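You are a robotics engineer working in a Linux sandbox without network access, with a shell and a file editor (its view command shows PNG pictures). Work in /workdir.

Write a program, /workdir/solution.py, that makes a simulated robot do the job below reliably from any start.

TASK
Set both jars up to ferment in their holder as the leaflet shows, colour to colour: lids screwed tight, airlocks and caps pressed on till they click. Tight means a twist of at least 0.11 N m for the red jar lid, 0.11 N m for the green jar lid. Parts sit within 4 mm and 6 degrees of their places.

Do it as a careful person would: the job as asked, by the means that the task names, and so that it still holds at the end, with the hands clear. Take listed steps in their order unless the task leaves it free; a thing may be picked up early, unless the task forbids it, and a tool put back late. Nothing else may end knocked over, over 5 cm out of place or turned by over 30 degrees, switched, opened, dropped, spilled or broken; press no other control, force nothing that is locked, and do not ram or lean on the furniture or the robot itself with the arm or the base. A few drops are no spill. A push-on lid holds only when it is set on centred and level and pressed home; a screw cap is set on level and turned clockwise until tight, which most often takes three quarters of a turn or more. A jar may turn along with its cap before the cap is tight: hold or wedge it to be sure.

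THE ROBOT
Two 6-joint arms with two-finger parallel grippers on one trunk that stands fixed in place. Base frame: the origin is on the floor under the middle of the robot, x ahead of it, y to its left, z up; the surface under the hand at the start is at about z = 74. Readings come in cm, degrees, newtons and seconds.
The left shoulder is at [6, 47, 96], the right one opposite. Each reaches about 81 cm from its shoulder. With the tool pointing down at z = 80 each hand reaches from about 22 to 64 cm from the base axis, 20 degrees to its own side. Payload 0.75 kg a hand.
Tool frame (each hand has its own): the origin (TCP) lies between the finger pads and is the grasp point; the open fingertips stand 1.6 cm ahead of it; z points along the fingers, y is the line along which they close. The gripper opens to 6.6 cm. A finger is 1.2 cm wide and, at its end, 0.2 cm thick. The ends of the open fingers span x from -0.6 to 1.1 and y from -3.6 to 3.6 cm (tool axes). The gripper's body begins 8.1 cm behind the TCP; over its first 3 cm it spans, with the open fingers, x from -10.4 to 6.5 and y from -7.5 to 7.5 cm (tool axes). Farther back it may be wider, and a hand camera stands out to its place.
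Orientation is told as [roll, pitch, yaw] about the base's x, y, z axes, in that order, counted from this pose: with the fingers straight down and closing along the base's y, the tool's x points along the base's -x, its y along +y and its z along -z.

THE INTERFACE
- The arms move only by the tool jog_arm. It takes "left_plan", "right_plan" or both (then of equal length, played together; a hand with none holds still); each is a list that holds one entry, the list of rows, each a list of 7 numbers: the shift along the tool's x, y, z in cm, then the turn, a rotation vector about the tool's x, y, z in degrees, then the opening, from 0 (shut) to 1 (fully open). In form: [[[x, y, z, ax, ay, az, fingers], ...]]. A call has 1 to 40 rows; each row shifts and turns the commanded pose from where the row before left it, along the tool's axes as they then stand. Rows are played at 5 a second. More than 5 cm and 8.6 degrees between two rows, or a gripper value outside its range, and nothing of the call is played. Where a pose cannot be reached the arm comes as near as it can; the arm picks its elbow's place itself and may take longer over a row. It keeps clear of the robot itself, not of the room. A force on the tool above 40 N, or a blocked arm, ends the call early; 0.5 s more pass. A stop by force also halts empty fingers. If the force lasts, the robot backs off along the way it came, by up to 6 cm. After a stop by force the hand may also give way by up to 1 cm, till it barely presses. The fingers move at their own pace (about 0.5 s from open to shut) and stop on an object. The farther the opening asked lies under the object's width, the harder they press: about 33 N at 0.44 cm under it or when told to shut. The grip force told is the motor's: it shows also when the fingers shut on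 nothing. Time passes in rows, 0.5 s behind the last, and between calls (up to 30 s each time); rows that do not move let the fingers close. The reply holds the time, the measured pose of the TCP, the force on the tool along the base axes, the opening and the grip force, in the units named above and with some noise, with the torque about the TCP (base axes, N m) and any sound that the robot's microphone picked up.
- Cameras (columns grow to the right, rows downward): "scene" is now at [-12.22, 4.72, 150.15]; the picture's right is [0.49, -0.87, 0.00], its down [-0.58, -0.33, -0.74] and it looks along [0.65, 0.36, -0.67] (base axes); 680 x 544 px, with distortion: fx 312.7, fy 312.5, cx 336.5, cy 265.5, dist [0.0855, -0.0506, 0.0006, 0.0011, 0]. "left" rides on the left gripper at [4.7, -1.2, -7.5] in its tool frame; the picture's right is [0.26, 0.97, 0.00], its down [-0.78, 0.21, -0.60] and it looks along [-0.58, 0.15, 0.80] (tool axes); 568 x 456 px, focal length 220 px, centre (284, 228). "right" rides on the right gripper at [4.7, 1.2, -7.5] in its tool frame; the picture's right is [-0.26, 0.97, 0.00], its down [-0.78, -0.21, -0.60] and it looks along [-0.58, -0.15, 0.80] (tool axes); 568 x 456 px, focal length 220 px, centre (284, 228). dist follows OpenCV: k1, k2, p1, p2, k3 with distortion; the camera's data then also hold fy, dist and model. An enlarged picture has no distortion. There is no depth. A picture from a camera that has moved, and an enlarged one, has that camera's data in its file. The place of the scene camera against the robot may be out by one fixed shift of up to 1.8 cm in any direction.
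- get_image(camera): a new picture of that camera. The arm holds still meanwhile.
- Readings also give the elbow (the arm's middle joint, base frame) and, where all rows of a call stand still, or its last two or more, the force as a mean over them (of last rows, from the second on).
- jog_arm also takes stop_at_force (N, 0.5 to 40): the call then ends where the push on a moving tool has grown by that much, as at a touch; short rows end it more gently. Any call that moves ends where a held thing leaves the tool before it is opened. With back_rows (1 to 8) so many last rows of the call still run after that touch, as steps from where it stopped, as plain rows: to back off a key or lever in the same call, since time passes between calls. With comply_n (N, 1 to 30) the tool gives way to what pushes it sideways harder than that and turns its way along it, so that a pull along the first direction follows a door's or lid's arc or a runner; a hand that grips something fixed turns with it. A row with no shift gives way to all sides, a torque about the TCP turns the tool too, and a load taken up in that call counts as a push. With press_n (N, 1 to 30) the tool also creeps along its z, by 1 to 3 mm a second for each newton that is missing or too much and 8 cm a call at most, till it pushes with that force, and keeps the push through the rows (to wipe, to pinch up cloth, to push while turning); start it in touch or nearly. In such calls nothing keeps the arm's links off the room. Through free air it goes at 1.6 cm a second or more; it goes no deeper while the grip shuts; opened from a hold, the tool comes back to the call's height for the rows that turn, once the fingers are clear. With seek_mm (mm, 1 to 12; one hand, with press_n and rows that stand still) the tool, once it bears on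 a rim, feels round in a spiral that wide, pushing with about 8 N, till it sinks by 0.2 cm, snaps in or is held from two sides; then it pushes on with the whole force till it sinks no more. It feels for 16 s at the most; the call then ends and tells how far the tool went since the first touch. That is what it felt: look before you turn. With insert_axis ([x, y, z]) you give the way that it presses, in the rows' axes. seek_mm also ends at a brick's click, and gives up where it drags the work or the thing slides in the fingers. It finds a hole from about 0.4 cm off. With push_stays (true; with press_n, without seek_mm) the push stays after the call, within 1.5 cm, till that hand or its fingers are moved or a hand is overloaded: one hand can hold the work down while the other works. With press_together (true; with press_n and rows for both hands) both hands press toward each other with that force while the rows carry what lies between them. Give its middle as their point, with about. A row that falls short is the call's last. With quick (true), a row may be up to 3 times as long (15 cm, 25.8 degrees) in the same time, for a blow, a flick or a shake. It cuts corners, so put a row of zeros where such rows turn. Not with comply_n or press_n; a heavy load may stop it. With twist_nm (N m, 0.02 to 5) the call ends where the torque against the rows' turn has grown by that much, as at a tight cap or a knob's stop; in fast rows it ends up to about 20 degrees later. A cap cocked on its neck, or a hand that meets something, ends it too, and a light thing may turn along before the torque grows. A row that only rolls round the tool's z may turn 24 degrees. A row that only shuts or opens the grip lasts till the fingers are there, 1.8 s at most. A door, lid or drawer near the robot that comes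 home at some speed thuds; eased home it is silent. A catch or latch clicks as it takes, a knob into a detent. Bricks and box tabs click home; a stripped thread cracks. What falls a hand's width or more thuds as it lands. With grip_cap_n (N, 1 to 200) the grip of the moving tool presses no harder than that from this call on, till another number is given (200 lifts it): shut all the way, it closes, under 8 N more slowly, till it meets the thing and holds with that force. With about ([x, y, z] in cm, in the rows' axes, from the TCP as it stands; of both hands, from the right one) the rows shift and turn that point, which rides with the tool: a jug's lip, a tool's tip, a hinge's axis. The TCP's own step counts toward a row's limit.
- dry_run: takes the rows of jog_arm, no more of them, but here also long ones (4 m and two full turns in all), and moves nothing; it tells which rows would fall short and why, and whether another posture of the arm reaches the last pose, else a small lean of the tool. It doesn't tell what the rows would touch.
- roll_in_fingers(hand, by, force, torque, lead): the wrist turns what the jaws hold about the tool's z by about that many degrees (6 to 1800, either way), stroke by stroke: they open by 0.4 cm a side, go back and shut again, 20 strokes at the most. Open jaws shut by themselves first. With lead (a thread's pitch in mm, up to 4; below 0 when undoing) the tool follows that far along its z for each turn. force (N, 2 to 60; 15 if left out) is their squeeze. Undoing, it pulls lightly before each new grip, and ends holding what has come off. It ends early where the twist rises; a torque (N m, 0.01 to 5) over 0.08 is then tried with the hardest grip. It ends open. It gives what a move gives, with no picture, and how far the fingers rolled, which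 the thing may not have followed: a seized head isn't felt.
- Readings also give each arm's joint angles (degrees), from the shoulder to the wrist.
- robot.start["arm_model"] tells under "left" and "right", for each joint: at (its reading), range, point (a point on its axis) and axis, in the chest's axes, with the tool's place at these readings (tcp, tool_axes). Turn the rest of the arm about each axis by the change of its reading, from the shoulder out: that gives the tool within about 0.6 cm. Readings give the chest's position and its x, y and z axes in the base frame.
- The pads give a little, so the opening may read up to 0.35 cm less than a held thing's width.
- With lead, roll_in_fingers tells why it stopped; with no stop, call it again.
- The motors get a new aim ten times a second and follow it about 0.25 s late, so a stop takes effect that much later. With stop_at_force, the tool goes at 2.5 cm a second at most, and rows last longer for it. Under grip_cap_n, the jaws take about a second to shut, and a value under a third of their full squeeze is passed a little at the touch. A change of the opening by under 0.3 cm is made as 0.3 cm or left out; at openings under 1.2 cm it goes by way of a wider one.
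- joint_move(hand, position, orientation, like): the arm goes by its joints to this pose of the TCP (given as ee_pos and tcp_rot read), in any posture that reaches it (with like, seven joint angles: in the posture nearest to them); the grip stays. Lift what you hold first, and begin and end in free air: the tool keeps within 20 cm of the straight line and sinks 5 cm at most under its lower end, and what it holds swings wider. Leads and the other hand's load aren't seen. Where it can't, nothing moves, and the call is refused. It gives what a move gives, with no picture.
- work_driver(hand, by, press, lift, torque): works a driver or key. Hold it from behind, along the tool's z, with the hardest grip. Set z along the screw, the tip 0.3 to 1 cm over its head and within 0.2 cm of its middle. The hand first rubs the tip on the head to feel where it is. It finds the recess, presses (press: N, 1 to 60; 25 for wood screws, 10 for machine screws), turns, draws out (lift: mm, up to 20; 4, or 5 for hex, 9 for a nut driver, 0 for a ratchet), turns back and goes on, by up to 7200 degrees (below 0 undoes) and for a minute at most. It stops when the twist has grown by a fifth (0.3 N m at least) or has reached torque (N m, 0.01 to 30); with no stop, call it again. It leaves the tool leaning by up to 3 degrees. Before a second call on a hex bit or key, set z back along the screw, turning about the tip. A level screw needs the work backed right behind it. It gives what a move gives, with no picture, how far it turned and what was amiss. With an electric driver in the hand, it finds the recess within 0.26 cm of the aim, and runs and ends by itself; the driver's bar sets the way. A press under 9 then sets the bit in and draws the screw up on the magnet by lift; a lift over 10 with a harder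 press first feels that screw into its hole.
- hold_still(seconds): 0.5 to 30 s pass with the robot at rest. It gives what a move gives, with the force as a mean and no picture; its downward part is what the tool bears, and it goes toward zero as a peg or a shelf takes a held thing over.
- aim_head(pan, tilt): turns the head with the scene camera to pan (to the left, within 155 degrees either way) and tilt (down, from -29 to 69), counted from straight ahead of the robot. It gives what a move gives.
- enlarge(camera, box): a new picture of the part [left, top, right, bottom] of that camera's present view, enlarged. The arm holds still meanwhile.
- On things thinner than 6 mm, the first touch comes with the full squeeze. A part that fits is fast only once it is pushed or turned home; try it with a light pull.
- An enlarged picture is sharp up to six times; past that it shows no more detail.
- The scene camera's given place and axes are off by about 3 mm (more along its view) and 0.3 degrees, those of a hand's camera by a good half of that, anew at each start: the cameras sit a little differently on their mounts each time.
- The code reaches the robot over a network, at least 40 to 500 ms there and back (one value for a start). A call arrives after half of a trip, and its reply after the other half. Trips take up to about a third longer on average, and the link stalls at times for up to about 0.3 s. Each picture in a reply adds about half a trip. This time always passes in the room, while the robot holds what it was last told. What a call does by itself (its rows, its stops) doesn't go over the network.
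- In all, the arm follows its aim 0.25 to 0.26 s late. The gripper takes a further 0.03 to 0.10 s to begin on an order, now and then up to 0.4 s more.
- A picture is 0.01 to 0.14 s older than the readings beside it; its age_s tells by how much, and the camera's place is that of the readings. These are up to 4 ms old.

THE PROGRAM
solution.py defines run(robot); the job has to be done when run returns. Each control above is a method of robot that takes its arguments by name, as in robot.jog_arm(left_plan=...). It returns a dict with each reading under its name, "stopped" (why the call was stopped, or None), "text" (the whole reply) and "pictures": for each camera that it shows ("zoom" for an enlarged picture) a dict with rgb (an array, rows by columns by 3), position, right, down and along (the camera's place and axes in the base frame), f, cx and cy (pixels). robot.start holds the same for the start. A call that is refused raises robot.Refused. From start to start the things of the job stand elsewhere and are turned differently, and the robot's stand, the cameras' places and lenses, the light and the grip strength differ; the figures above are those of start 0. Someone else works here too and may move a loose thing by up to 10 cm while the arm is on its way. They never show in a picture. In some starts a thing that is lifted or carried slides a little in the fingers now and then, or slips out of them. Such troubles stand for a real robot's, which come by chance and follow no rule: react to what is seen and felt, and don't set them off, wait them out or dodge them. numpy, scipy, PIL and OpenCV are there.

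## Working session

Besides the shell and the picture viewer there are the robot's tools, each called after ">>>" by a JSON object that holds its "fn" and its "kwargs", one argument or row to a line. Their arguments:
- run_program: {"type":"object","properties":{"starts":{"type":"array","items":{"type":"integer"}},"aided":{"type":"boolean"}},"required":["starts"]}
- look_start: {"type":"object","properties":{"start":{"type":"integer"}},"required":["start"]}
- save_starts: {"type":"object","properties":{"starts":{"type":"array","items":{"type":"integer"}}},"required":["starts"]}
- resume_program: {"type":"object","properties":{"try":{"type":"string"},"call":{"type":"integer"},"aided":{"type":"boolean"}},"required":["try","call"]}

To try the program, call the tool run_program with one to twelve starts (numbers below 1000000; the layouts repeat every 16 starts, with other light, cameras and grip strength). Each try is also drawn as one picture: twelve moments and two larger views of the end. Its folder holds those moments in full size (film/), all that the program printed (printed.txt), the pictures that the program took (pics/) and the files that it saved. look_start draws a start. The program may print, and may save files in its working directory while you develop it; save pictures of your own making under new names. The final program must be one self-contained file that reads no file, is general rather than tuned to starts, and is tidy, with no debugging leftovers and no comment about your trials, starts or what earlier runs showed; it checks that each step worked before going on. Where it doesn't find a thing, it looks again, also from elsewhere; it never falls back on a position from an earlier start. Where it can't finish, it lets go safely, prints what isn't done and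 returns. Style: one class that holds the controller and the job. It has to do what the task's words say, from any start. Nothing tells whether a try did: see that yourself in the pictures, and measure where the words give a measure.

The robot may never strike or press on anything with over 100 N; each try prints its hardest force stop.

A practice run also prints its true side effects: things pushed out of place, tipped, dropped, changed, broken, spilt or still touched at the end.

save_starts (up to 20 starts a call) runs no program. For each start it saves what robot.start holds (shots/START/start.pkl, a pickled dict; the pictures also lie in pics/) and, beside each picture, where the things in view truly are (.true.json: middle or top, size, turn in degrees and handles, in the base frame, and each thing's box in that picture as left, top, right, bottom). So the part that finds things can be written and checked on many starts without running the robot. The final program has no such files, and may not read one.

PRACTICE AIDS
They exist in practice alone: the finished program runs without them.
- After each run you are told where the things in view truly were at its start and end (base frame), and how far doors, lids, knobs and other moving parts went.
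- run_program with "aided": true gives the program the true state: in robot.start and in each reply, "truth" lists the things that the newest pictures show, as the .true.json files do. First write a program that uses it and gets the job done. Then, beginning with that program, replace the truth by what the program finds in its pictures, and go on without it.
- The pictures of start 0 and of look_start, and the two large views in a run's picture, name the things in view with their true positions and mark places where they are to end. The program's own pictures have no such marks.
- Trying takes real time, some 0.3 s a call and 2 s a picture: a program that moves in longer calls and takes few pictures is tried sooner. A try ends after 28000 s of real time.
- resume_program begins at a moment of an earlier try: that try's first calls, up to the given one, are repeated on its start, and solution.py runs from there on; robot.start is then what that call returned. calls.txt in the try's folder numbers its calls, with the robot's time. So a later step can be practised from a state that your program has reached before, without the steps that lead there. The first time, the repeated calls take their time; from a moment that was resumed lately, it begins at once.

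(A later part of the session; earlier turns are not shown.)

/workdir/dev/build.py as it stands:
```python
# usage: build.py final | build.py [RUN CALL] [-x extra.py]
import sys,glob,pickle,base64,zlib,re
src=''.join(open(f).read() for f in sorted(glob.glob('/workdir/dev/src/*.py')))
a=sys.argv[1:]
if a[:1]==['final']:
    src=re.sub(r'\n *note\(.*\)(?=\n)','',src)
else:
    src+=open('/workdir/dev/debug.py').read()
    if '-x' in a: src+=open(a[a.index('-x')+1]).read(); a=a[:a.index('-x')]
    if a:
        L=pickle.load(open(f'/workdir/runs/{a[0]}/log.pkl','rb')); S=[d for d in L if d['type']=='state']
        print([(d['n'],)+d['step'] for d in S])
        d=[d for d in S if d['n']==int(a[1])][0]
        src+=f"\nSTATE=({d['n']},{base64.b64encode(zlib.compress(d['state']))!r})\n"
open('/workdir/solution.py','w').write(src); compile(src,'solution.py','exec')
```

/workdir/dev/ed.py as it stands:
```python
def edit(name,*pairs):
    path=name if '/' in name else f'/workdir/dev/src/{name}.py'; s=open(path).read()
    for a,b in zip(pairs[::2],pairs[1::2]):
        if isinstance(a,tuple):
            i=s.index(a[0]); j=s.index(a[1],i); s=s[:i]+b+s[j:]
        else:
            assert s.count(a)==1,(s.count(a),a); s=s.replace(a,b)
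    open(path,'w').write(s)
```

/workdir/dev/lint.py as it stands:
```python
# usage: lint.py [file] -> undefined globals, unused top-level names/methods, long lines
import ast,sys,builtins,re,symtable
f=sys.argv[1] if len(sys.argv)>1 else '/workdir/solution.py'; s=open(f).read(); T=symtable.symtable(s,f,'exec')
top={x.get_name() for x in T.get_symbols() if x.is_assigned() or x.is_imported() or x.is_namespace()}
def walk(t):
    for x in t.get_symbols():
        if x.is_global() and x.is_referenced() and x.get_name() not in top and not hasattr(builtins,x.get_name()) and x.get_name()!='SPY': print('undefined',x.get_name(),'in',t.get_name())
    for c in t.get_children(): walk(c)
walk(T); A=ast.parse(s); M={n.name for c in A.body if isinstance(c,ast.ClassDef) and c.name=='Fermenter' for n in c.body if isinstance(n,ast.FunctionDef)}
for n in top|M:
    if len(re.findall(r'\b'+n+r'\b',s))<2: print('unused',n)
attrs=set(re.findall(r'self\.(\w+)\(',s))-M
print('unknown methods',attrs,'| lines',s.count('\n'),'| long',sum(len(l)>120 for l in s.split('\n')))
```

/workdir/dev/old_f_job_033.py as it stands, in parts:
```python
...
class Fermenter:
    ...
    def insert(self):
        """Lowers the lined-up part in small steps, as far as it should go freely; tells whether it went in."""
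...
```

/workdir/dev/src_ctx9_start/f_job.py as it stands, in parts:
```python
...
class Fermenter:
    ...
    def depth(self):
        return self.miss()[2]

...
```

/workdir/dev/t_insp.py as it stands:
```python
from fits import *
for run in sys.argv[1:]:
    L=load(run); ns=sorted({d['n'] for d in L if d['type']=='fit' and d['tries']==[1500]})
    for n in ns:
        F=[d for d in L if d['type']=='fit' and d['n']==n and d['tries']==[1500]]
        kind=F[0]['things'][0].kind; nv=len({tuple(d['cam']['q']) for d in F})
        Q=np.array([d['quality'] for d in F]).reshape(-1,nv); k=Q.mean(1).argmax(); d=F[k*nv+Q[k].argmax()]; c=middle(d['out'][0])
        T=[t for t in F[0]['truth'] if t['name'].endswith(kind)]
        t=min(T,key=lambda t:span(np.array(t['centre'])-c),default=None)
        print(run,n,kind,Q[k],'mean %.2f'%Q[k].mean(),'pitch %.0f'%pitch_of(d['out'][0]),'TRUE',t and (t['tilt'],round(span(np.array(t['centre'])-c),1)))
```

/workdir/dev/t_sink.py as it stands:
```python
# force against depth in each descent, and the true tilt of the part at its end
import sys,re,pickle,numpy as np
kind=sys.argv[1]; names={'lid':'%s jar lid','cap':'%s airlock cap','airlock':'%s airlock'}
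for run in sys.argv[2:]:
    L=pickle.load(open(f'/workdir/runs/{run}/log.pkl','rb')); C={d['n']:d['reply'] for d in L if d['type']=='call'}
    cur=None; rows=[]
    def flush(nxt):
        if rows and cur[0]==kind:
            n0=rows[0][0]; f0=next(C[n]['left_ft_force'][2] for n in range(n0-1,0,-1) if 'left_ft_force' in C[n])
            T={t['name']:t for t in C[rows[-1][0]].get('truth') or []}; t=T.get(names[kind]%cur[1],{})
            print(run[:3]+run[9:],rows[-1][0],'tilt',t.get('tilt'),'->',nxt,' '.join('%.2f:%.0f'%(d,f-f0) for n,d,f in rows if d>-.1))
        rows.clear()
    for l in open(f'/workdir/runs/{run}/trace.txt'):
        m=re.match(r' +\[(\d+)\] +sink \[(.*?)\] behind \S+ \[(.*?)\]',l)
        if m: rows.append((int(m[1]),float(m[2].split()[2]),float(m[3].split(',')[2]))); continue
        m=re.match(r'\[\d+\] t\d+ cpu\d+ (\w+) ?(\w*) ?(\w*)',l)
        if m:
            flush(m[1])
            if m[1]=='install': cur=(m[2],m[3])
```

```bash
cd /workdir/dev; R=$(cd ../runs; ls -d 036_* 037_* 038_* 041_*); python3 t_sink.py cap $R | cut -c1-150; python3 t_sink.py airlock $R | cut -c1-150
```

```text
03610 639 tilt 2 -> line_up 0.03:2 0.11:8
03610 660 tilt 1 -> line_up 0.00:-1 0.02:1 0.04:3 0.05:7
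03610 682 tilt 1 -> press -0.03:1 0.01:6 0.24:-0 0.39:1 0.49:1 0.57:-0 0.67:2
03610 724 tilt 0 -> press 0.03:-0 0.10:0 0.18:2 0.37:2 0.40:2 0.53:1 0.67:3
03611 642 tilt 0 -> line_up -0.03:7
03611 673 tilt 1 -> press -0.03:-0 0.09:1 0.11:2 0.26:1 0.42:2 0.60:5
03611 734 tilt 0 -> press -0.01:-0 -0.02:-2 0.10:1 0.15:-0 0.36:-0 0.61:0
03612 651 tilt 1 -> line_up -0.04:1 -0.01:2 0.01:6
03612 703 tilt 0 -> press 0.01:-0 0.02:1 0.26:-0 0.35:1 0.54:0 0.63:0
03612 761 tilt 0 -> press -0.01:0 0.00:1 -0.01:3 0.47:0 0.53:0 0.69:6
0367 599 tilt 0 -> press 0.08:-0 0.26:0 0.38:-0 0.43:-0 0.56:0 0.68:0
0367 639 tilt 1 -> line_up -0.02:1 -0.01:2 -0.02:6
0367 659 tilt 1 -> press 0.03:1 0.22:1 0.34:1 0.48:0 0.61:1
0368 637 tilt 0 -> press -0.08:0 0.20:-0 0.36:-1 0.59:0
0368 676 tilt 0 -> press -0.01:1 0.20:-0 0.30:1 0.45:0 0.64:-0
0369 699 tilt 1 -> press 0.11:4 0.18:-0 0.45:4 0.58:3
0369 754 tilt 0 -> press -0.06:1 0.05:1 0.36:0 0.54:0 0.53:1 0.72:4
03713 629 tilt 0 -> press 0.13:1 0.16:1 0.18:1 0.55:0 0.67:2
03713 669 tilt 0 -> press -0.03:0 0.04:2 0.24:1 0.27:2 0.44:2 0.62:1
03714 610 tilt 1 -> line_up -0.02:2 -0.00:10
03714 628 tilt 1 -> line_up -0.04:-0 -0.01:2 0.01:3 0.01:7
03714 649 tilt 0 -> press -0.04:2 0.21:-0 0.25:1 0.36:1 0.50:1 0.56:1 0.65:3
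03714 685 tilt 0 -> line_up 
03714 701 tilt 1 -> line_up 
03714 723 tilt 0 -> press -0.04:1 0.12:-0 0.24:1 0.48:1 0.57:3 0.58:5 0.56:8 0.56:8
03715 633 tilt 9 -> press -0.08:-0 0.00:3 0.19:6 0.42:-0 0.53:4 0.56:4 0.58:6
03715 689 tilt 0 -> press -0.01:1 0.09:-1 0.29:1 0.38:1 0.51:-0 0.64:1
03732 591 tilt 0 -> press -0.05:0 0.03:1 0.37:0 0.43:2 0.54:1 0.67:3
03732 629 tilt 1 -> line_up -0.03:-0 -0.03:1 -0.03:4 -0.03:5
03732 646 tilt 1 -> line_up 
03732 663 tilt 1 -> line_up 
03732 697 tilt 2 -> line_up 
03732 717 tilt 0 -> line_up 
03732 734 tilt 2 -> line_up 
03732 757 tilt 1 -> press -0.03:0 0.06:-1 0.26:0 0.38:1 0.63:-0
03733 718 tilt 1 -> press 0.15:-0 0.28:-1 0.32:1 0.65:-1
03733 799 tilt 0 -> press -0.03:0 -0.00:-1 -0.01:2 0.01:3 0.22:2 0.41:1 0.66:2
03734 641 tilt 1 -> press 0.12:-1 0.17:0 0.49:0 0.56:-0 0.61:-0
03734 678 tilt 0 -> line_up -0.04:2 0.03:3 0.02:6
03734 713 tilt 1 -> press -0.03:0 0.14:-0 0.27:0 0.40:1 0.50:1 0.59:0
03735 622 tilt 0 -> press -0.06:-1 0.06:-2 0.28:-1 0.46:-1 0.57:-0 0.67:-0
03735 661 tilt 0 -> press -0.05:1 0.16:0 0.38:1 0.55:1 0.65:2
03736 604 tilt 0 -> press -0.07:0 -0.07:1 -0.02:1 0.22:2 0.31:1 0.46:2 0.64:1
03736 643 tilt 0 -> press 0.06:-1 0.13:-1 0.24:-1 0.44:-0 0.67:0
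03737 586 tilt 0 -> press -0.08:-1 -0.02:-0 0.12:0 0.23:0 0.48:-0 0.61:-1
03737 626 tilt 0 -> press -0.01:-0 0.10:1 0.23:0 0.38:-1 0.53:0 0.55:5 0.56:8 0.57:9
03738 623 tilt 0 -> press 0.03:1 0.29:1 0.53:-0 0.54:0 0.60:2
03738 662 tilt 1 -> press -0.08:0 0.09:1 0.21:1 0.41:1 0.53:0 0.65:2
03847 594 tilt 1 -> press -0.09:0 0.13:1 0.15:-0 0.46:-0 0.53:0 0.61:2
03847 660 tilt 0 -> press -0.09:1 0.01:1 0.12:0 0.16:2 0.51:1 0.57:2 0.66:3
03848 589 tilt 2 -> line_up -0.01:-1 0.00:-0 0.06:6 0.08:6
03848 612 tilt 1 -> press -0.06:0 0.19:-0 0.34:0 0.51:1 0.67:0
03848 652 tilt 0 -> press -0.00:0 0.12:0 0.29:1 0.44:0 0.57:-1 0.69:1
03849 714 tilt 1 -> line_up 
03849 740 tilt 1 -> line_up 
03849 771 tilt 1 -> press 0.24:-3 0.25:-1 0.37:-1 0.38:1 0.45:1 0.48:1 0.49:4 0.48:5
03850 604 tilt 1 -> press -0.09:0 -0.06:1 -0.02:2 -0.00:3 0.30:2 0.32:2 0.60:2
03850 644 tilt 0 -> line_up -0.05:-1 -0.03:1 -0.02:2 -0.02:2 -0.02:2
03850 661 tilt 0 -> line_up -0.03:-1 -0.01:-1 -0.01:2 -0.02:2 0.01:2
03850 679 tilt 1 -> line_up 0.00:3 0.02:4 0.03:7
03850 698 tilt 3 -> line_up -0.02:1 0.10:6 0.09:5
03850 726 tilt 1 -> press -0.04:2 -0.03:3 0.43:0 0.41:1 0.53:-0 0.64:2
03851 616 tilt 1 -> press 0.00:3 0.01:3 0.03:1 0.33:2 0.49:2 0.53:1 0.58:2
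03851 659 tilt 0 -> press -0.01:0 0.01:1 0.17:-0 0.25:1 0.38:1 0.51:1 0.71:4
03854 589 tilt 0 -> line_up -0.08:0 -0.06:0 -0.06:1 -0.03:2
03854 606 tilt 0 -> line_up -0.03:-0 0.00:5 -0.02:8
03854 628 tilt 1 -> press -0.07:-0 -0.06:1 0.08:0 0.17:0 0.31:1 0.50:1 0.60:3
03854 666 tilt 0 -> press -0.07:-0 0.22:-1 0.26:-0 0.32:-0 0.41:0 0.61:-0
04149 897 tilt 8 -> line_up -0.03:4
04149 927 tilt 5 -> press 0.06:0 0.02:2 0.04:2 0.28:2 0.40:2 0.45:2 0.85:2
04149 997 tilt 1 -> line_up -0.07:-1 0.01:0 0.05:4 0.05:6
04149 1019 tilt 2 -> press -0.06:-0 -0.07:1 0.09:0 0.23:1 0.29:2 0.40:2 0.64:4
04150 1030 tilt 1 -> line_up -0.00:0 -0.00:1 -0.01:1 -0.01:2 -0.02:4
04150 1048 tilt 1 -> line_up -0.02:-1 0.00:1 0.00:2 0.05:3 0.04:6
04150 1086 tilt 1 -> line_up -0.00:-2 0.03:-0 0.02:-0 0.02:0 0.02:1
04150 1111 tilt 1 -> line_up -0.04:1 0.01:7
04150 1132 tilt 1 -> press -0.05:1 -0.05:4 0.19:2 0.33:2 0.46:1 0.64:3
04152 961 tilt 0 -> press -0.05:0 0.11:0 0.28:0 0.41:0 0.52:0 0.65:0
04152 999 tilt 0 -> press -0.04:1 -0.01:1 0.00:3 0.36:1 0.38:2 0.49:2 0.71:4
03610 443 tilt 0 -> press -0.00:-1 0.05:-0 0.35:-1 0.46:0 0.59:-2 0.82:0 0.98:0
03610 504 tilt 0 -> press -0.03:0 0.09:-1 0.29:0 0.47:1 0.58:-0 0.87:-1 1.06:1
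03611 454 tilt 1 -> press -0.02:0 0.14:0 0.25:0 0.37:-0 0.51:1 0.83:0 0.95:0
03611 520 tilt 1 -> press -0.05:1 0.17:0 0.26:0 0.36:0 0.56:1 0.79:0 0.96:1
03612 492 tilt 1 -> press -0.05:1 0.12:2 0.26:2 0.41:1 0.71:2 0.84:1 0.93:3 1.01:1
03612 536 tilt 0 -> press 0.03:1 0.14:0 0.38:0 0.42:1 0.62:1 0.87:2 0.92:1 1.03:1
0367 411 tilt 0 -> press 0.02:-1 0.13:-0 0.33:-0 0.42:-1 0.65:-0 0.89:0 1.04:-0
0367 470 tilt 0 -> press -0.06:1 -0.04:1 0.24:1 0.33:1 0.50:1 0.58:1 0.90:1 1.01:1
0368 429 tilt 0 -> press -0.09:1 0.02:1 0.07:0 0.23:0 0.37:1 0.60:1 0.96:-0
0368 489 tilt 0 -> press -0.07:0 0.09:0 0.24:1 0.44:-1 0.57:0 0.87:1 0.92:1 1.05:0
0369 492 tilt 1 -> press -0.03:-1 0.08:-1 0.23:0 0.56:0 0.89:0 0.86:1 0.91:1 0.93:0 0.96:1
0369 550 tilt 2 -> press 0.04:-0 0.29:0 0.53:1 0.68:1 0.97:1
03713 424 tilt 1 -> press -0.09:-0 -0.03:-0 0.11:-1 0.27:0 0.43:0 0.66:-0 0.98:0
03713 483 tilt 2 -> press -0.04:-0 0.13:-2 0.36:0 0.55:-1 0.73:-0 1.06:-1
03714 440 tilt 1 -> press 0.02:-0 0.17:1 0.45:-0 0.50:-1 0.59:-0 0.89:0 1.01:-0
03714 497 tilt 1 -> press -0.08:-0 0.08:0 0.20:-0 0.32:0 0.52:-0 0.90:0 0.96:0
03715 466 tilt 1 -> press -0.06:-1 0.04:-0 0.09:0 0.14:0 0.45:-1 0.63:1 0.96:-0
03715 511 tilt 1 -> press -0.02:0 0.04:1 0.13:2 0.35:0 0.61:1 0.94:0
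03732 411 tilt 0 -> press 0.02:-0 0.06:0 0.17:1 0.40:0 0.59:1 0.93:-0
03732 477 tilt 1 -> press -0.02:2 0.17:2 0.26:2 0.31:2 0.33:2 0.49:2 0.72:2 1.05:2
03733 520 tilt 1 -> press -0.08:0 0.02:1 0.10:0 0.38:0 0.49:1 0.52:0 0.74:0 1.01:1
03733 560 tilt 0 -> press -0.08:1 0.02:1 0.03:2 0.12:1 0.15:2 0.40:2 0.51:1 0.83:1 1.03:1
03734 453 tilt 1 -> press -0.00:-2 0.12:-0 0.28:-0 0.39:0 0.74:0 0.93:-1
03734 514 tilt 1 -> press -0.08:2 -0.01:2 0.09:3 0.32:1 0.44:1 0.55:1 0.80:1 1.08:1
03735 443 tilt 1 -> press -0.09:-0 0.16:-0 0.16:0 0.41:-1 0.46:-0 0.59:0 0.88:0 1.02:-1
03735 499 tilt 2 -> press -0.04:-0 0.17:1 0.28:-0 0.49:1 0.62:1 0.93:0
03736 424 tilt 0 -> press 0.09:0 0.23:0 0.36:1 0.53:-0 0.80:1 1.04:1
03736 467 tilt 1 -> press 0.01:-1 0.10:2 0.36:1 0.49:1 0.68:1 0.97:1
03737 429 tilt 1 -> press -0.00:0 0.14:1 0.34:-0 0.54:1 0.77:0 1.01:1
03737 470 tilt 2 -> press -0.09:1 0.04:0 0.22:-1 0.35:1 0.50:0 0.70:-1 0.93:0 1.16:-1
03738 431 tilt 1 -> press 0.01:1 0.11:1 0.30:1 0.41:2 0.49:1 0.77:1 1.16:1
03738 489 tilt 0 -> press -0.03:0 0.08:1 0.13:1 0.30:2 0.46:2 0.77:2 1.06:1
03847 425 tilt 0 -> press -0.08:-0 0.08:0 0.29:0 0.34:-1 0.43:-1 0.63:0 0.92:-0 1.01:-1
03847 469 tilt 0 -> press -0.03:1 -0.01:2 0.11:2 0.30:2 0.54:1 0.88:0 0.90:1 0.94:0
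03848 421 tilt 1 -> press -0.08:0 -0.04:1 0.15:1 0.34:-1 0.42:-0 0.59:0 1.02:1
03848 477 tilt 1 -> press -0.07:-0 0.11:0 0.25:1 0.41:0 0.70:1 1.00:-0
03849 616 tilt 0 -> press -0.09:1 -0.01:1 0.20:1 0.37:1 0.44:1 0.53:1 0.85:1 0.93:1 0.98:1
03850 422 tilt 1 -> press -0.02:-1 0.12:-0 0.17:-1 0.28:-0 0.35:-0 0.57:-0 0.77:0 1.03:-0
03850 480 tilt 1 -> press -0.07:0 0.03:0 0.23:1 0.32:1 0.40:0 0.53:0 0.90:1 0.93:0
03851 431 tilt 1 -> press -0.04:-0 0.18:-1 0.22:1 0.35:-0 0.50:1 0.63:0 0.99:1
03851 496 tilt 1 -> press 0.06:-0 0.08:1 0.10:0 0.28:-1 0.52:-1 0.76:-1 0.91:0 1.07:-1
03854 418 tilt 1 -> press 0.08:0 0.13:1 0.32:0 0.49:1 0.60:2 0.88:1 1.02:1
03854 476 tilt 1 -> press 0.02:1 0.06:2 0.31:1 0.45:1 0.64:2 0.93:2
04149 645 tilt 0 -> press -0.01:0 -0.00:1 0.07:0 0.12:1 0.14:1 0.52:1 0.70:-1 0.94:-0
04149 687 tilt 1 -> press -0.09:0 -0.00:-0 0.11:-0 0.15:0 0.46:-1 0.62:-1 1.01:0
04150 925 tilt 1 -> press -0.03:1 0.20:-1 0.24:-0 0.28:1 0.44:1 0.76:0 1.03:-0
04152 684 tilt 0 -> press 0.11:0 0.34:1 0.51:0 0.87:1 1.00:-1
04152 735 tilt 0 -> press -0.04:0 0.08:1 0.12:2 0.41:1 0.55:0 0.78:-0 1.01:2
```

```bash
cd /workdir/dev; python3 - <<'E'
import sys; sys.path.insert(0,'/workdir/dev')
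from ed import edit
edit('f_job','''            met = behind > (0.2 if push > 4.5 else 0.2 + 2 * play if at_rim else 0.7)
''','''            met = push > 4.5 or behind > 0.2 + 2 * play if at_rim else behind > (0.2 if push > 4.5 else 0.7)
''','''                if self.depth() > reach - 0.3:''','''                if self.depth() > max(reach - 0.3, 0.45):''')
E
grep -n "\[47[7-9]\]\|\[4[89][0-9]\]" ../runs/042_start55/trace.txt | grep -v "fit lidx1 q0.[2-6]" | cut -c1-200 | tail -22;  R=$(cd ../runs; ls -d 036_* 037_* 038_*); sed -i "s/'airlock':'%s airlock'}/'airlock':'%s airlock','jar':'%s','weight':'%s','float':'%s'}/" t_sink.py; for k in jar weight float; do python3 t_sink.py $k $R | awk '{m=-9; for(i=7;i<=NF;i++){split($i,a,":"); if(a[1]<0.45&&a[2]+0>m)m=a[2]+0}; printf "%s/%s ", m, $NF}'; echo; done
```

```text
662:   [477] fit lidx1 q0.79 shift [-0.05 -0.01 -0.05] turn [ 0. -0.  0.]
663:   [477] fit lidx1 q0.88 shift [-0.04 -0.07 -0.07] turn [-0. -0. -0.]
664:   [477] fit lidx1 q0.84 shift [-0.07 -0.02 -0.06] turn [ 0. -0.  0.]
665:   [477] pose q0.87 pitch 180 [51.87 41.78 75.37]
666:[477] t883 cpu84 set_upright lid
667:   [477] righting left 138 cost 16.0 pitch 55 [52.   37.18 79.82]
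668:[477] t883 cpu103 ferry lid 
669:[477] t883 cpu103 pick lid 
671:   [483] grasp error [ 0.06 -0.05 -0.08] force [-4.9, 1.8, 2.2]
672:   [484] width 5.68
673:[485] t920 cpu104 put_down 
674:   [486] ['heard: thud', 'stopped in row 37 (left hand): the held thing left the tool; the commanded pose is now the measured one']
675:   [487] TROUBLE the left arm was stopped: stopped in row 37 (left hand): the held thing left the tool; the commanded pose is now the measured one
676:[487] t930 cpu104 free_hands
677:[489] t932 cpu104 take_stock
678:[489] t932 cpu104 survey
679:   [498] lid green q0.92 [51.72 40.65 75.44] 0 0
680:   [498] loose ['red airlock', 'green airlock', 'red cap', 'green cap', 'float', 'float', 'green lid']
681:[498] t941 cpu107 install lid green
682:[498] t941 cpu107 inspect lid
1/2.14:8 1/2.15:4 0/2.13:4 0/2.11:7 0/2.14:6 0/2.11:6 1/2.14:5 -1/2.11:6 0/2.16:5 0/2.12:5 1/2.14:2 1/2.13:8 2/2.14:4 2/2.13:4 0/2.14:4 2/2.08:8 0/2.12:6 1/2.11:7 0/2.14:1 -1/2.15:4 0/2.13:5 0/2.16:5 0/2.14:6 0/2.13:7 1/2.16:3 0/2.13:6 -1/2.16:0 1/2.14:5 0/2.17:4 0/2.07:9 1/2.16:4 0/2.14:4 0/2.12:5 -9/2.13:4 0/2.15:5 1/2.13:10 1/2.13:5 1/2.17:3 0/2.13:6 1/2.15:3 0/2.16:4 2/2.14:4 0/2.13:4 
1/2.94:0 0/2.80:0 0/2.79:2 1/2.97:-0 2/2.81:2 1/2.80:1 1/2.82:0 1/2.80:1 0/2.84:-0 0/2.88:1 2/2.80:3 1/2.91:1 1/2.88:3 2/2.84:0 1/2.84:4 0/2.91:1 1/2.80:0 0/2.79:-1 0/2.89:0 0/2.94:1 1/2.79:8 1/2.94:-1 2/2.89:1 0/2.83:2 1/2.84:2 1/2.81:-0 1/2.75:6 0/2.92:-1 0/2.85:1 -1/2.82:-0 0/2.81:0 1/2.78:1 0/2.78:0 0/2.86:1 0/2.85:1 2/2.84:2 1/2.77:7 2/2.89:1 1/2.83:1 2/2.82:2 1/2.92:0 1/2.84:1 1/2.92:0 
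1/1.57:0 2/1.56:1 2/1.67:-0 1/1.66:1 0/1.49:-0 0/1.60:1 1/1.58:2 2/1.49:1 1/1.49:1 1/1.58:1 1/1.49:-0 0/1.69:1 0/1.50:0 1/1.53:1 2/1.52:1 0/1.52:1 -1/1.53:-2 0/1.52:0 1/1.53:0 1/1.60:-0 1/1.81:-0 0/1.59:1 1/1.55:1 1/1.71:1 -1/1.53:0 0/1.64:-1 0/1.58:-1 1/1.50:-0 0/1.52:-0 1/1.50:2 0/1.54:-0 1/1.57:-0 2/1.56:1 0/1.55:0 2/1.71:2 1/1.54:-0 1/1.63:2 0/1.75:0 0/1.68:-1 1/1.58:1 1/1.56:1 1/1.54:2 1/1.58:0 
```

```bash
cd /workdir
python3 dev/build.py; python3 dev/lint.py
```

```text
unused DROPS
unused RANDOM
unknown methods set() | lines 1943 | long 32
```

>>> {"fn": "run_program", "kwargs": {
  "starts": [56,57,58,59,60,61,62,63]
}}

```text
start 56: the program ran to its end; ended at 1317 s after 691 calls; force stops 0; side effects: none; picture: runs/043_start56/film.png
truly, at the start (base frame, cm): jar holder middle [52.7, 12.7, 75.5], turned 102.0 degrees; beet jar middle [57.0, 29.9, 79.7], turned 93.0 degrees; glass weight middle [46.6, 35.7, 75.4], turned 86.0 degrees; airlock float middle [55.9, -25.4, 75.6], turned -110.0 degrees; bean jar middle [38.8, 10.7, 79.7], turned -105.0 degrees; glass weight middle [47.9, 43.0, 75.4], turned -51.0 degrees; airlock float middle [37.0, -22.8, 75.6], turned 109.0 degrees; red jar lid middle [39.1, 21.9, 75.4], turned 134.0 degrees; red airlock middle [58.5, -3.3, 75.6], turned -18.0 degrees; red airlock cap middle [44.5, -3.3, 74.6], turned -63.0 degrees; green jar lid middle [34.7, 34.8, 75.4], turned -51.0 degrees; green airlock middle [40.1, -17.5, 75.6], turned -2.0 degrees; green airlock cap middle [36.7, -4.4, 74.6], turned 10.0 degrees; drying block middle [58.0, -12.5, 75.0], turned -90.0 degrees
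truly, at the end (base frame, cm): jar holder middle [52.5, 12.9, 75.5], turned 102.0 degrees; beet jar middle [53.6, 7.5, 80.5], turned -35.0 degrees; glass weight middle [53.5, 7.4, 84.4], turned -5.0 degrees; bean jar middle [51.3, 18.3, 80.5], turned -152.0 degrees; glass weight middle [51.2, 18.2, 84.4], turned -127.0 degrees; airlock float middle [51.5, 18.3, 90.8], turned 114.0 degrees; red jar lid middle [53.6, 7.5, 86.5], turned -101.0 degrees; red airlock middle [53.6, 7.5, 89.8], turned -175.0 degrees; red airlock cap middle [53.6, 7.5, 93.1], turned -50.0 degrees; green jar lid middle [51.3, 18.3, 86.5], turned 110.0 degrees; green airlock middle [51.3, 18.3, 89.8], turned 104.0 degrees; green airlock cap middle [51.3, 18.3, 93.1], turned 37.0 degrees; lock peg middle [36.5, 61.0, 76.1], turned -90.0 degrees; hub nut middle [36.5, 53.0, 74.8], turned 0.0 degrees; square slider middle [46.0, 51.5, 75.5], turned -96.0 degrees; square slider middle [46.0, 59.5, 75.5], turned -86.0 degrees
Both jars are set up.

start 57: the program ran to its end; ended at 1565 s after 796 calls; force stops 0; side effects: none; picture: runs/043_start57/film.png
truly, at the start (base frame, cm): jar holder middle [58.4, 13.6, 75.5], turned -1.0 degrees; beet jar middle [42.0, 22.9, 79.7], turned 91.0 degrees; glass weight middle [43.4, -3.7, 75.4], turned 10.0 degrees; airlock float middle [55.7, -23.3, 75.6], turned -86.0 degrees; bean jar middle [60.2, 36.1, 79.7], turned 138.0 degrees; glass weight middle [49.9, 32.5, 75.4], turned -154.0 degrees; airlock float middle [39.4, -14.1, 75.6], turned 87.0 degrees; red jar lid middle [56.0, 24.2, 75.4], turned -103.0 degrees; red airlock middle [64.0, -3.1, 75.6], turned -24.0 degrees; red airlock cap middle [49.0, -10.5,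 74.6], turned 43.0 degrees; green jar lid middle [39.7, 34.5, 75.4], turned 151.0 degrees; green airlock middle [49.8, -22.7, 75.6], turned 76.0 degrees; green airlock cap middle [40.8, -25.4, 74.6], turned 159.0 degrees; drying block middle [63.0, -17.5, 75.0], turned -90.0 degrees
truly, at the end (base frame, cm): jar holder middle [58.2, 13.8, 75.5], turned -2.0 degrees; beet jar middle [52.7, 14.0, 80.5], turned -34.0 degrees; glass weight middle [63.6, 13.6, 84.4], turned -90.0 degrees; bean jar middle [63.6, 13.6, 80.5], turned -26.0 degrees; glass weight middle [52.6, 14.0, 84.4], turned 54.0 degrees; airlock float middle [63.7, 13.6, 90.8], turned 89.0 degrees; red jar lid middle [52.7, 14.0, 86.5], turned -14.0 degrees; red airlock middle [52.7, 14.0, 89.8], turned 169.0 degrees; red airlock cap middle [52.7, 14.0, 93.1], turned 69.0 degrees; green jar lid middle [63.6, 13.6, 86.5], turned 94.0 degrees; green airlock middle [63.6, 13.6, 89.8], turned 112.0 degrees; green airlock cap middle [63.6, 13.6, 93.1], turned -161.0 degrees; lock peg middle [41.5, 56.0, 76.1], turned -90.0 degrees; hub nut middle [41.5, 48.0, 74.8], turned 0.0 degrees; pop lid middle [42.0, 67.5, 75.5], turned 0.0 degrees; square slider middle [51.0, 54.5, 75.5], turned -86.0 degrees
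Trouble: the float is not where it was
Both jars are set up.

start 58: the program ran to its end; ended at 1385 s after 710 calls; force stops 0; side effects: none; picture: runs/043_start58/film.png
truly, at the start (base frame, cm): jar holder middle [44.1, 8.1, 75.5], turned -98.0 degrees; beet jar middle [37.0, 38.3, 79.7], turned -177.0 degrees; glass weight middle [29.4, 24.4, 75.4], turned 85.0 degrees; airlock float middle [29.9, 2.4, 75.6], turned -82.0 degrees; bean jar middle [59.5, 40.1, 79.7], turned -156.0 degrees; glass weight middle [25.9, 42.7, 75.4], turned -22.0 degrees; airlock float middle [33.7, -13.4, 75.6], turned 140.0 degrees; red jar lid middle [48.3, 26.9, 75.4], turned 146.0 degrees; red airlock middle [54.2, -14.5, 75.6], turned 165.0 degrees; red airlock cap middle [25.4, -14.7, 74.6], turned 122.0 degrees; green jar lid middle [30.0, 14.4, 75.4], turned 90.0 degrees; green airlock middle [47.0, -21.1, 75.6], turned 139.0 degrees; green airlock cap middle [63.4, -16.8, 74.6], turned 94.0 degrees; drying block middle [48.0, -12.5, 75.0], turned -90.0 degrees
truly, at the end (base frame, cm): jar holder middle [44.1, 8.1, 75.5], turned -98.0 degrees; beet jar middle [44.7, 13.5, 80.5], turned 24.0 degrees; glass weight middle [43.4, 2.5, 84.4], turned -106.0 degrees; airlock float middle [43.4, 2.7, 90.8], turned -97.0 degrees; bean jar middle [43.4, 2.6, 80.5], turned 51.0 degrees; glass weight middle [44.6, 13.5, 84.4], turned -69.0 degrees; airlock float middle [44.7, 13.6, 90.8], turned 166.0 degrees; red jar lid middle [44.7, 13.5, 86.5], turned -107.0 degrees; red airlock middle [44.7, 13.5, 89.8], turned -174.0 degrees; red airlock cap middle [44.7, 13.5, 93.1], turned -163.0 degrees; green jar lid middle [43.4, 2.6, 86.5], turned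 -140.0 degrees; green airlock middle [43.4, 2.6, 89.8], turned 177.0 degrees; green airlock cap middle [43.4, 2.6, 93.1], turned 54.0 degrees; lock peg middle [26.5, 61.0, 76.1], turned -90.0 degrees; hub nut middle [26.5, 53.0, 74.8], turned 0.0 degrees; square slider middle [36.0, 51.5, 75.5], turned -96.0 degrees
Both jars are set up.

start 59: the program ran to its end; ended at 1160 s after 652 calls; force stops 0; side effects: none; picture: runs/043_start59/film.png
truly, at the start (base frame, cm): jar holder middle [47.5, 12.0, 75.5], turned -104.0 degrees; beet jar middle [53.7, 29.6, 79.7], turned 94.0 degrees; glass weight middle [29.0, 23.4, 75.4], turned 6.0 degrees; airlock float middle [40.0, -4.3, 75.6], turned -55.0 degrees; bean jar middle [42.5, 32.6, 79.7], turned -171.0 degrees; glass weight middle [33.5, 31.3, 75.4], turned -103.0 degrees; airlock float middle [33.2, 0.5, 75.6], turned 159.0 degrees; red jar lid middle [67.1, 35.7, 75.4], turned -138.0 degrees; red airlock middle [39.5, -18.2, 75.6], turned 40.0 degrees; red airlock cap middle [27.9, 7.2, 74.6], turned -6.0 degrees; green jar lid middle [38.3, 41.6, 75.4], turned -119.0 degrees; green airlock middle [61.9, -21.7, 75.7], turned 90.0 degrees; green airlock cap middle [32.8, -6.1, 74.6], turned 82.0 degrees; drying block middle [53.5, -11.5, 75.0], turned -86.0 degrees; leaflet middle [73.1, 6.5, 87.3], turned -88.0 degrees
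truly, at the end (base frame, cm): jar holder middle [47.3, 12.1, 75.5], turned -104.0 degrees; beet jar middle [48.6, 17.6, 80.5], turned -11.0 degrees; glass weight middle [46.0, 6.7, 84.4], turned -176.0 degrees; airlock float middle [46.0, 6.7, 90.8], turned -57.0 degrees; bean jar middle [46.0, 6.7, 80.5], turned 12.0 degrees; glass weight middle [48.5, 17.5, 84.4], turned 78.0 degrees; airlock float middle [48.6, 17.5, 90.8], turned -161.0 degrees; red jar lid middle [48.6, 17.6, 86.5], turned -72.0 degrees; red airlock middle [48.6, 17.6, 89.8], turned 94.0 degrees; red airlock cap middle [48.6, 17.6, 93.1], turned 63.0 degrees; green jar lid middle [46.0, 6.7, 86.5], turned -171.0 degrees; green airlock middle [46.0, 6.7, 89.8], turned 160.0 degrees; green airlock cap middle [46.0, 6.7, 93.1], turned 100.0 degrees; lock peg middle [31.5, 61.0, 76.1], turned -90.0 degrees; hub nut middle [31.5, 53.0, 74.8], turned 0.0 degrees; square slider middle [41.0, 51.5, 75.5], turned -96.0 degrees
Both jars are set up.

start 60: the program ran to its end; ended at 1169 s after 667 calls; force stops 0; side effects: none; picture: runs/043_start60/film.png
truly, at the start (base frame, cm): jar holder middle [45.2, 9.3, 75.5], turned -75.0 degrees; beet jar middle [44.5, 30.5, 79.7], turned 102.0 degrees; glass weight middle [36.7, 42.1, 75.4], turned 115.0 degrees; airlock float middle [30.3, -16.0, 75.6], turned -61.0 degrees; bean jar middle [53.8, 26.7, 79.7], turned -104.0 degrees; glass weight middle [33.9, 31.3, 75.4], turned -9.0 degrees; airlock float middle [34.8, -12.5, 75.6], turned 142.0 degrees; red jar lid middle [31.8, 4.9, 75.4], turned -27.0 degrees; red airlock middle [35.7, -6.2, 75.6], turned 12.0 degrees; red airlock cap middle [63.7, -17.6, 74.6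], turned 83.0 degrees; green jar lid middle [31.3, 14.9, 75.4], turned 143.0 degrees; green airlock middle [41.4, -18.8, 75.6], turned -58.0 degrees; green airlock cap middle [56.7, 2.3, 74.6], turned -95.0 degrees; drying block middle [53.0, -12.5, 75.0], turned -90.0 degrees; leaflet middle [72.2, 16.4, 87.3], turned -86.0 degrees
truly, at the end (base frame, cm): jar holder middle [45.0, 9.5, 75.5], turned -76.0 degrees; beet jar middle [43.6, 14.8, 80.5], turned -46.0 degrees; glass weight middle [43.5, 14.9, 84.4], turned -113.0 degrees; bean jar middle [46.3, 4.2, 80.5], turned 22.0 degrees; glass weight middle [46.2, 4.2, 84.4], turned 137.0 degrees; airlock float middle [46.5, 4.1, 90.8], turned 163.0 degrees; red jar lid middle [43.6, 14.8, 86.5], turned 17.0 degrees; red airlock middle [43.6, 14.8, 89.8], turned 157.0 degrees; red airlock cap middle [43.6, 14.8, 93.1], turned 143.0 degrees; green jar lid middle [46.3, 4.2, 86.5], turned 160.0 degrees; green airlock middle [46.3, 4.2, 89.8], turned -178.0 degrees; green airlock cap middle [46.3, 4.2, 93.1], turned -121.0 degrees; lock peg middle [31.5, 61.0, 76.1], turned -90.0 degrees; hub nut middle [31.5, 53.0, 74.8], turned 0.0 degrees; square slider middle [41.0, 51.5, 75.5], turned -96.0 degrees; square slider middle [41.0, 59.5, 75.5], turned -86.0 degrees
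Both jars are set up.

start 61: the program ran to its end; ended at 1200 s after 654 calls; force stops 0; side effects: none; picture: runs/043_start61/film.png
truly, at the start (base frame, cm): jar holder middle [51.1, 7.7, 75.5], turned -87.0 degrees; beet jar middle [59.5, 27.9, 79.7], turned -83.0 degrees; glass weight middle [48.7, 26.1, 75.4], turned -82.0 degrees; airlock float middle [63.5, 18.0, 75.6], turned -171.0 degrees; bean jar middle [62.9, 41.5, 79.7], turned 157.0 degrees; glass weight middle [33.9, 40.0, 75.4], turned -34.0 degrees; airlock float middle [38.5, 0.3, 75.6], turned 106.0 degrees; red jar lid middle [36.7, 24.0, 75.4], turned 59.0 degrees; red airlock middle [49.5, -9.1, 75.6], turned 70.0 degrees; red airlock cap middle [38.6, -9.3, 74.6], turned -180.0 degrees; green jar lid middle [49.1, 38.8, 75.4], turned 23.0 degrees; green airlock middle [51.8, -24.4, 75.6], turned -54.0 degrees; green airlock cap middle [37.6, -19.1, 74.6], turned 143.0 degrees; drying block middle [58.0, -12.5, 75.0], turned -90.0 degrees
truly, at the end (base frame, cm): jar holder middle [50.9, 7.9, 75.5], turned -88.0 degrees; beet jar middle [50.6, 13.4, 80.5], turned 169.0 degrees; glass weight middle [50.9, 2.3, 84.4], turned 130.0 degrees; airlock float middle [51.0, 2.3, 90.8], turned -162.0 degrees; bean jar middle [51.0, 2.4, 80.5], turned 46.0 degrees; glass weight middle [50.5, 13.4, 84.4], turned 125.0 degrees; airlock float middle [50.6, 13.3, 90.8], turned 126.0 degrees; red jar lid middle [50.6, 13.4, 86.5], turned 76.0 degrees; red airlock middle [50.6, 13.4, 89.8], turned 163.0 degrees; red airlock cap middle [50.6, 13.4, 93.1], turned -157.0 degrees; green jar lid middle [51.0, 2.4, 86.5], turned 8.0 degrees; green airlock middle [51.0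, 2.4, 89.8], turned 145.0 degrees; green airlock cap middle [51.0, 2.4, 93.1], turned 136.0 degrees; lock peg middle [36.5, 61.0, 76.1], turned -90.0 degrees; hub nut middle [36.5, 53.0, 74.8], turned 0.0 degrees; square slider middle [46.0, 51.5, 75.5], turned -96.0 degrees
Both jars are set up.

start 62: the program ran to its end; ended at 1240 s after 657 calls; force stops 0; side effects: none; picture: runs/043_start62/film.png
truly, at the start (base frame, cm): jar holder middle [46.3, 9.6, 75.5], turned -84.0 degrees; beet jar middle [46.2, 35.2, 79.7], turned -55.0 degrees; glass weight middle [29.8, 2.4, 75.4], turned -62.0 degrees; airlock float middle [34.6, -17.1, 75.6], turned -18.0 degrees; bean jar middle [64.6, 40.5, 79.7], turned 22.0 degrees; glass weight middle [36.3, 32.2, 75.4], turned 82.0 degrees; airlock float middle [32.0, -6.2, 75.6], turned 125.0 degrees; red jar lid middle [30.2, 43.7, 75.4], turned -103.0 degrees; red airlock middle [50.6, -22.1, 75.6], turned 119.0 degrees; red airlock cap middle [31.2, -11.8, 74.6], turned -173.0 degrees; green jar lid middle [43.7, 26.2, 75.4], turned 179.0 degrees; green airlock middle [42.4, -7.9, 75.6], turned 166.0 degrees; green airlock cap middle [31.7, 16.8, 74.6], turned -156.0 degrees; drying block middle [53.0, -12.5, 75.0], turned -90.0 degrees; leaflet middle [71.7, 12.6, 87.3], turned -84.0 degrees; square slider middle [41.0, 51.5, 75.5], turned -96.0 degrees
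truly, at the end (base frame, cm): jar holder middle [46.3, 9.8, 75.5], turned -84.0 degrees; beet jar middle [45.6, 15.3, 80.5], turned -134.0 degrees; glass weight middle [46.7, 4.4, 84.4], turned 17.0 degrees; bean jar middle [46.8, 4.4, 80.5], turned 76.0 degrees; glass weight middle [45.5, 15.3, 84.4], turned -108.0 degrees; red jar lid middle [45.6, 15.3, 86.5], turned -161.0 degrees; red airlock middle [45.6, 15.3, 89.8], turned 160.0 degrees; red airlock cap middle [45.6, 15.3, 93.1], turned -143.0 degrees; green jar lid middle [46.8, 4.4, 86.5], turned 130.0 degrees; green airlock middle [46.8, 4.4, 89.8], turned 151.0 degrees; green airlock cap middle [46.8, 4.4, 93.1], turned 151.0 degrees; lock peg middle [31.5, 61.0, 76.1], turned -90.0 degrees; hub nut middle [31.5, 53.0, 74.8], turned 0.0 degrees; square slider middle [41.0, 51.5, 75.5], turned -96.0 degrees; square slider middle [41.0, 59.5, 75.5], turned -86.0 degrees; pop lid middle [32.0, 72.5, 75.5], turned 0.0 degrees
Both jars are set up.

start 63: the program ran to its end; ended at 1160 s after 660 calls; force stops 0; side effects: none; picture: runs/043_start63/film.png
truly, at the start (base frame, cm): jar holder middle [51.7, 10.9, 75.5], turned 148.0 degrees; beet jar middle [50.9, 32.0, 79.7], turned -123.0 degrees; glass weight middle [33.3, 45.1, 75.4], turned -51.0 degrees; airlock float middle [38.8, -14.9, 75.6], turned -52.0 degrees; bean jar middle [74.7, 43.2, 79.7], turned 153.0 degrees; glass weight middle [58.6, 41.0, 75.4], turned -120.0 degrees; airlock float middle [38.8, -9.1, 75.6], turned -129.0 degrees; red jar lid middle [37.3, 31.9, 75.4], turned 11.0 degrees; red airlock middle [62.5, 29.7, 75.6], turned 92.0 degrees; red airlock cap middle [34.2, 10.3, 74.6], turned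 154.0 degrees; green jar lid middle [41.1, 47.3, 75.4], turned 7.0 degrees; green airlock middle [48.1, -7.1, 75.6], turned -62.0 degrees; green airlock cap middle [46.6, -16.9, 74.6], turned 90.0 degrees; drying block middle [58.0, -7.5, 75.0], turned -90.0 degrees
truly, at the end (base frame, cm): jar holder middle [51.7, 11.0, 75.5], turned 148.0 degrees; beet jar middle [56.3, 8.2, 80.5], turned 83.0 degrees; glass weight middle [46.9, 14.1, 84.4], turned -100.0 degrees; airlock float middle [47.1, 14.0, 90.8], turned -28.0 degrees; bean jar middle [47.0, 14.1, 80.5], turned 19.0 degrees; glass weight middle [56.1, 8.1, 84.4], turned 74.0 degrees; airlock float middle [56.2, 8.1, 90.8], turned -121.0 degrees; red jar lid middle [56.3, 8.2, 86.5], turned 170.0 degrees; red airlock middle [56.3, 8.2, 89.8], turned 90.0 degrees; red airlock cap middle [56.3, 8.2, 93.1], turned 113.0 degrees; green jar lid middle [47.0, 14.1, 86.5], turned 135.0 degrees; green airlock middle [47.0, 14.1, 89.8], turned 110.0 degrees; green airlock cap middle [47.0, 14.1, 93.1], turned 123.0 degrees; hub nut middle [36.5, 58.0, 74.8], turned 0.0 degrees; lock peg middle [36.5, 66.0, 76.1], turned -90.0 degrees; square slider middle [46.0, 56.5, 75.5], turned -96.0 degrees
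Both jars are set up.
```

```bash
cd /workdir/dev; python3 verify.py $(cd ../runs; ls -d 043_*); for r in ../runs/043_*; do echo $r $(grep -B1 "\] t[0-9]* cpu[0-9]* check" $r/trace.txt | grep turned | awk '{print $3,$8}' | tr '\n' ' '); done; grep -B12 -A12 TROUBLE ../runs/043_start57/trace.txt | cut -c1-160
```

```text
043_start56: snaps 4 thuds 0 slid 0 lineups 12 fmax 19
043_start57: snaps 4 thuds 0 slid 1 lineups 15 fmax 22
043_start58: snaps 4 thuds 0 slid 0 lineups 13 fmax 18
043_start59: snaps 4 thuds 0 slid 0 lineups 12 fmax 20
043_start60: snaps 4 thuds 0 slid 1 lineups 12 fmax 26
043_start61: snaps 4 thuds 0 slid 1 lineups 12 fmax 24
043_start62: snaps 4 thuds 0 slid 0 lineups 12 fmax 19
043_start63: snaps 4 thuds 0 slid 0 lineups 13 fmax 19
../runs/043_start56 650 0.33] 650 0.31]
../runs/043_start57 670 0.37] 650 0.35]
../runs/043_start58 650 0.34] 1050 0.32]
../runs/043_start59 650 0.34] 650 0.36]
../runs/043_start60 650 0.32] 650 0.31]
../runs/043_start61 650 0.35] 650 0.36]
../runs/043_start62 850 0.38] 650 0.28]
../runs/043_start63 650 0.42] 650 0.41]
[492] t992 cpu47 press  
   [493] push 3.0 [-0.04  0.04 -0.26] [0.2, -0.8, 3.6]
   [494] push 5.5 [-0.07  0.03 -0.31] [3.5, -3.6, 11.3]
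   [495] push 8.0 [-0.06 -0.02 -0.33] [-1.8, -1.4, 9.9]
   [496] ['heard: snap']
   [496] push 10.5 [-0.1  -0.02 -0.41] [1.8, -2.4, 14.5]
[501] t1006 cpu47 check
   [503] fit airlockx1 q0.80 shift [0.06 0.04 0.06] turn [-0.5 -0.4  0. ]
[503] t1007 cpu47 install float green
   [503] tilt 40 cost 3.6
[503] t1007 cpu47 pick float 
   [507] fit floatx1 q0.01 shift [-0.03 -0.03 -0.  ] turn [-0.  0. -0.]
   [507] TROUBLE the float is not where it was
[507] t1019 cpu48 free_hands
[507] t1019 cpu48 take_stock
[507] t1019 cpu48 survey
   [516] float None q0.87 [39.47 -7.47 75.58] 0 0
   [516] loose ['red cap', 'green cap', 'float', 'float']
[516] t1030 cpu50 install float green
[516] t1030 cpu50 inspect float
   [525] fit floatx1 q0.91 shift [-0.02  0.04  0.06] turn [ 0. -0.  0.]
   [525] fit floatx1 q0.86 shift [-0.05  0.05  0.08] turn [-0. -0.  0.]
   [525] fit floatx1 q0.94 shift [-0.06  0.03  0.01] turn [ 0. -0.  0.]
   [525] fit floatx1 q0.48 shift [-0.33  0.02 -0.01] turn [ 0.  -0.   6.4]
   [525] fit floatx1 q0.52 shift [ 0.48 -0.04  0.02] turn [ -0.   0. -11.]
```

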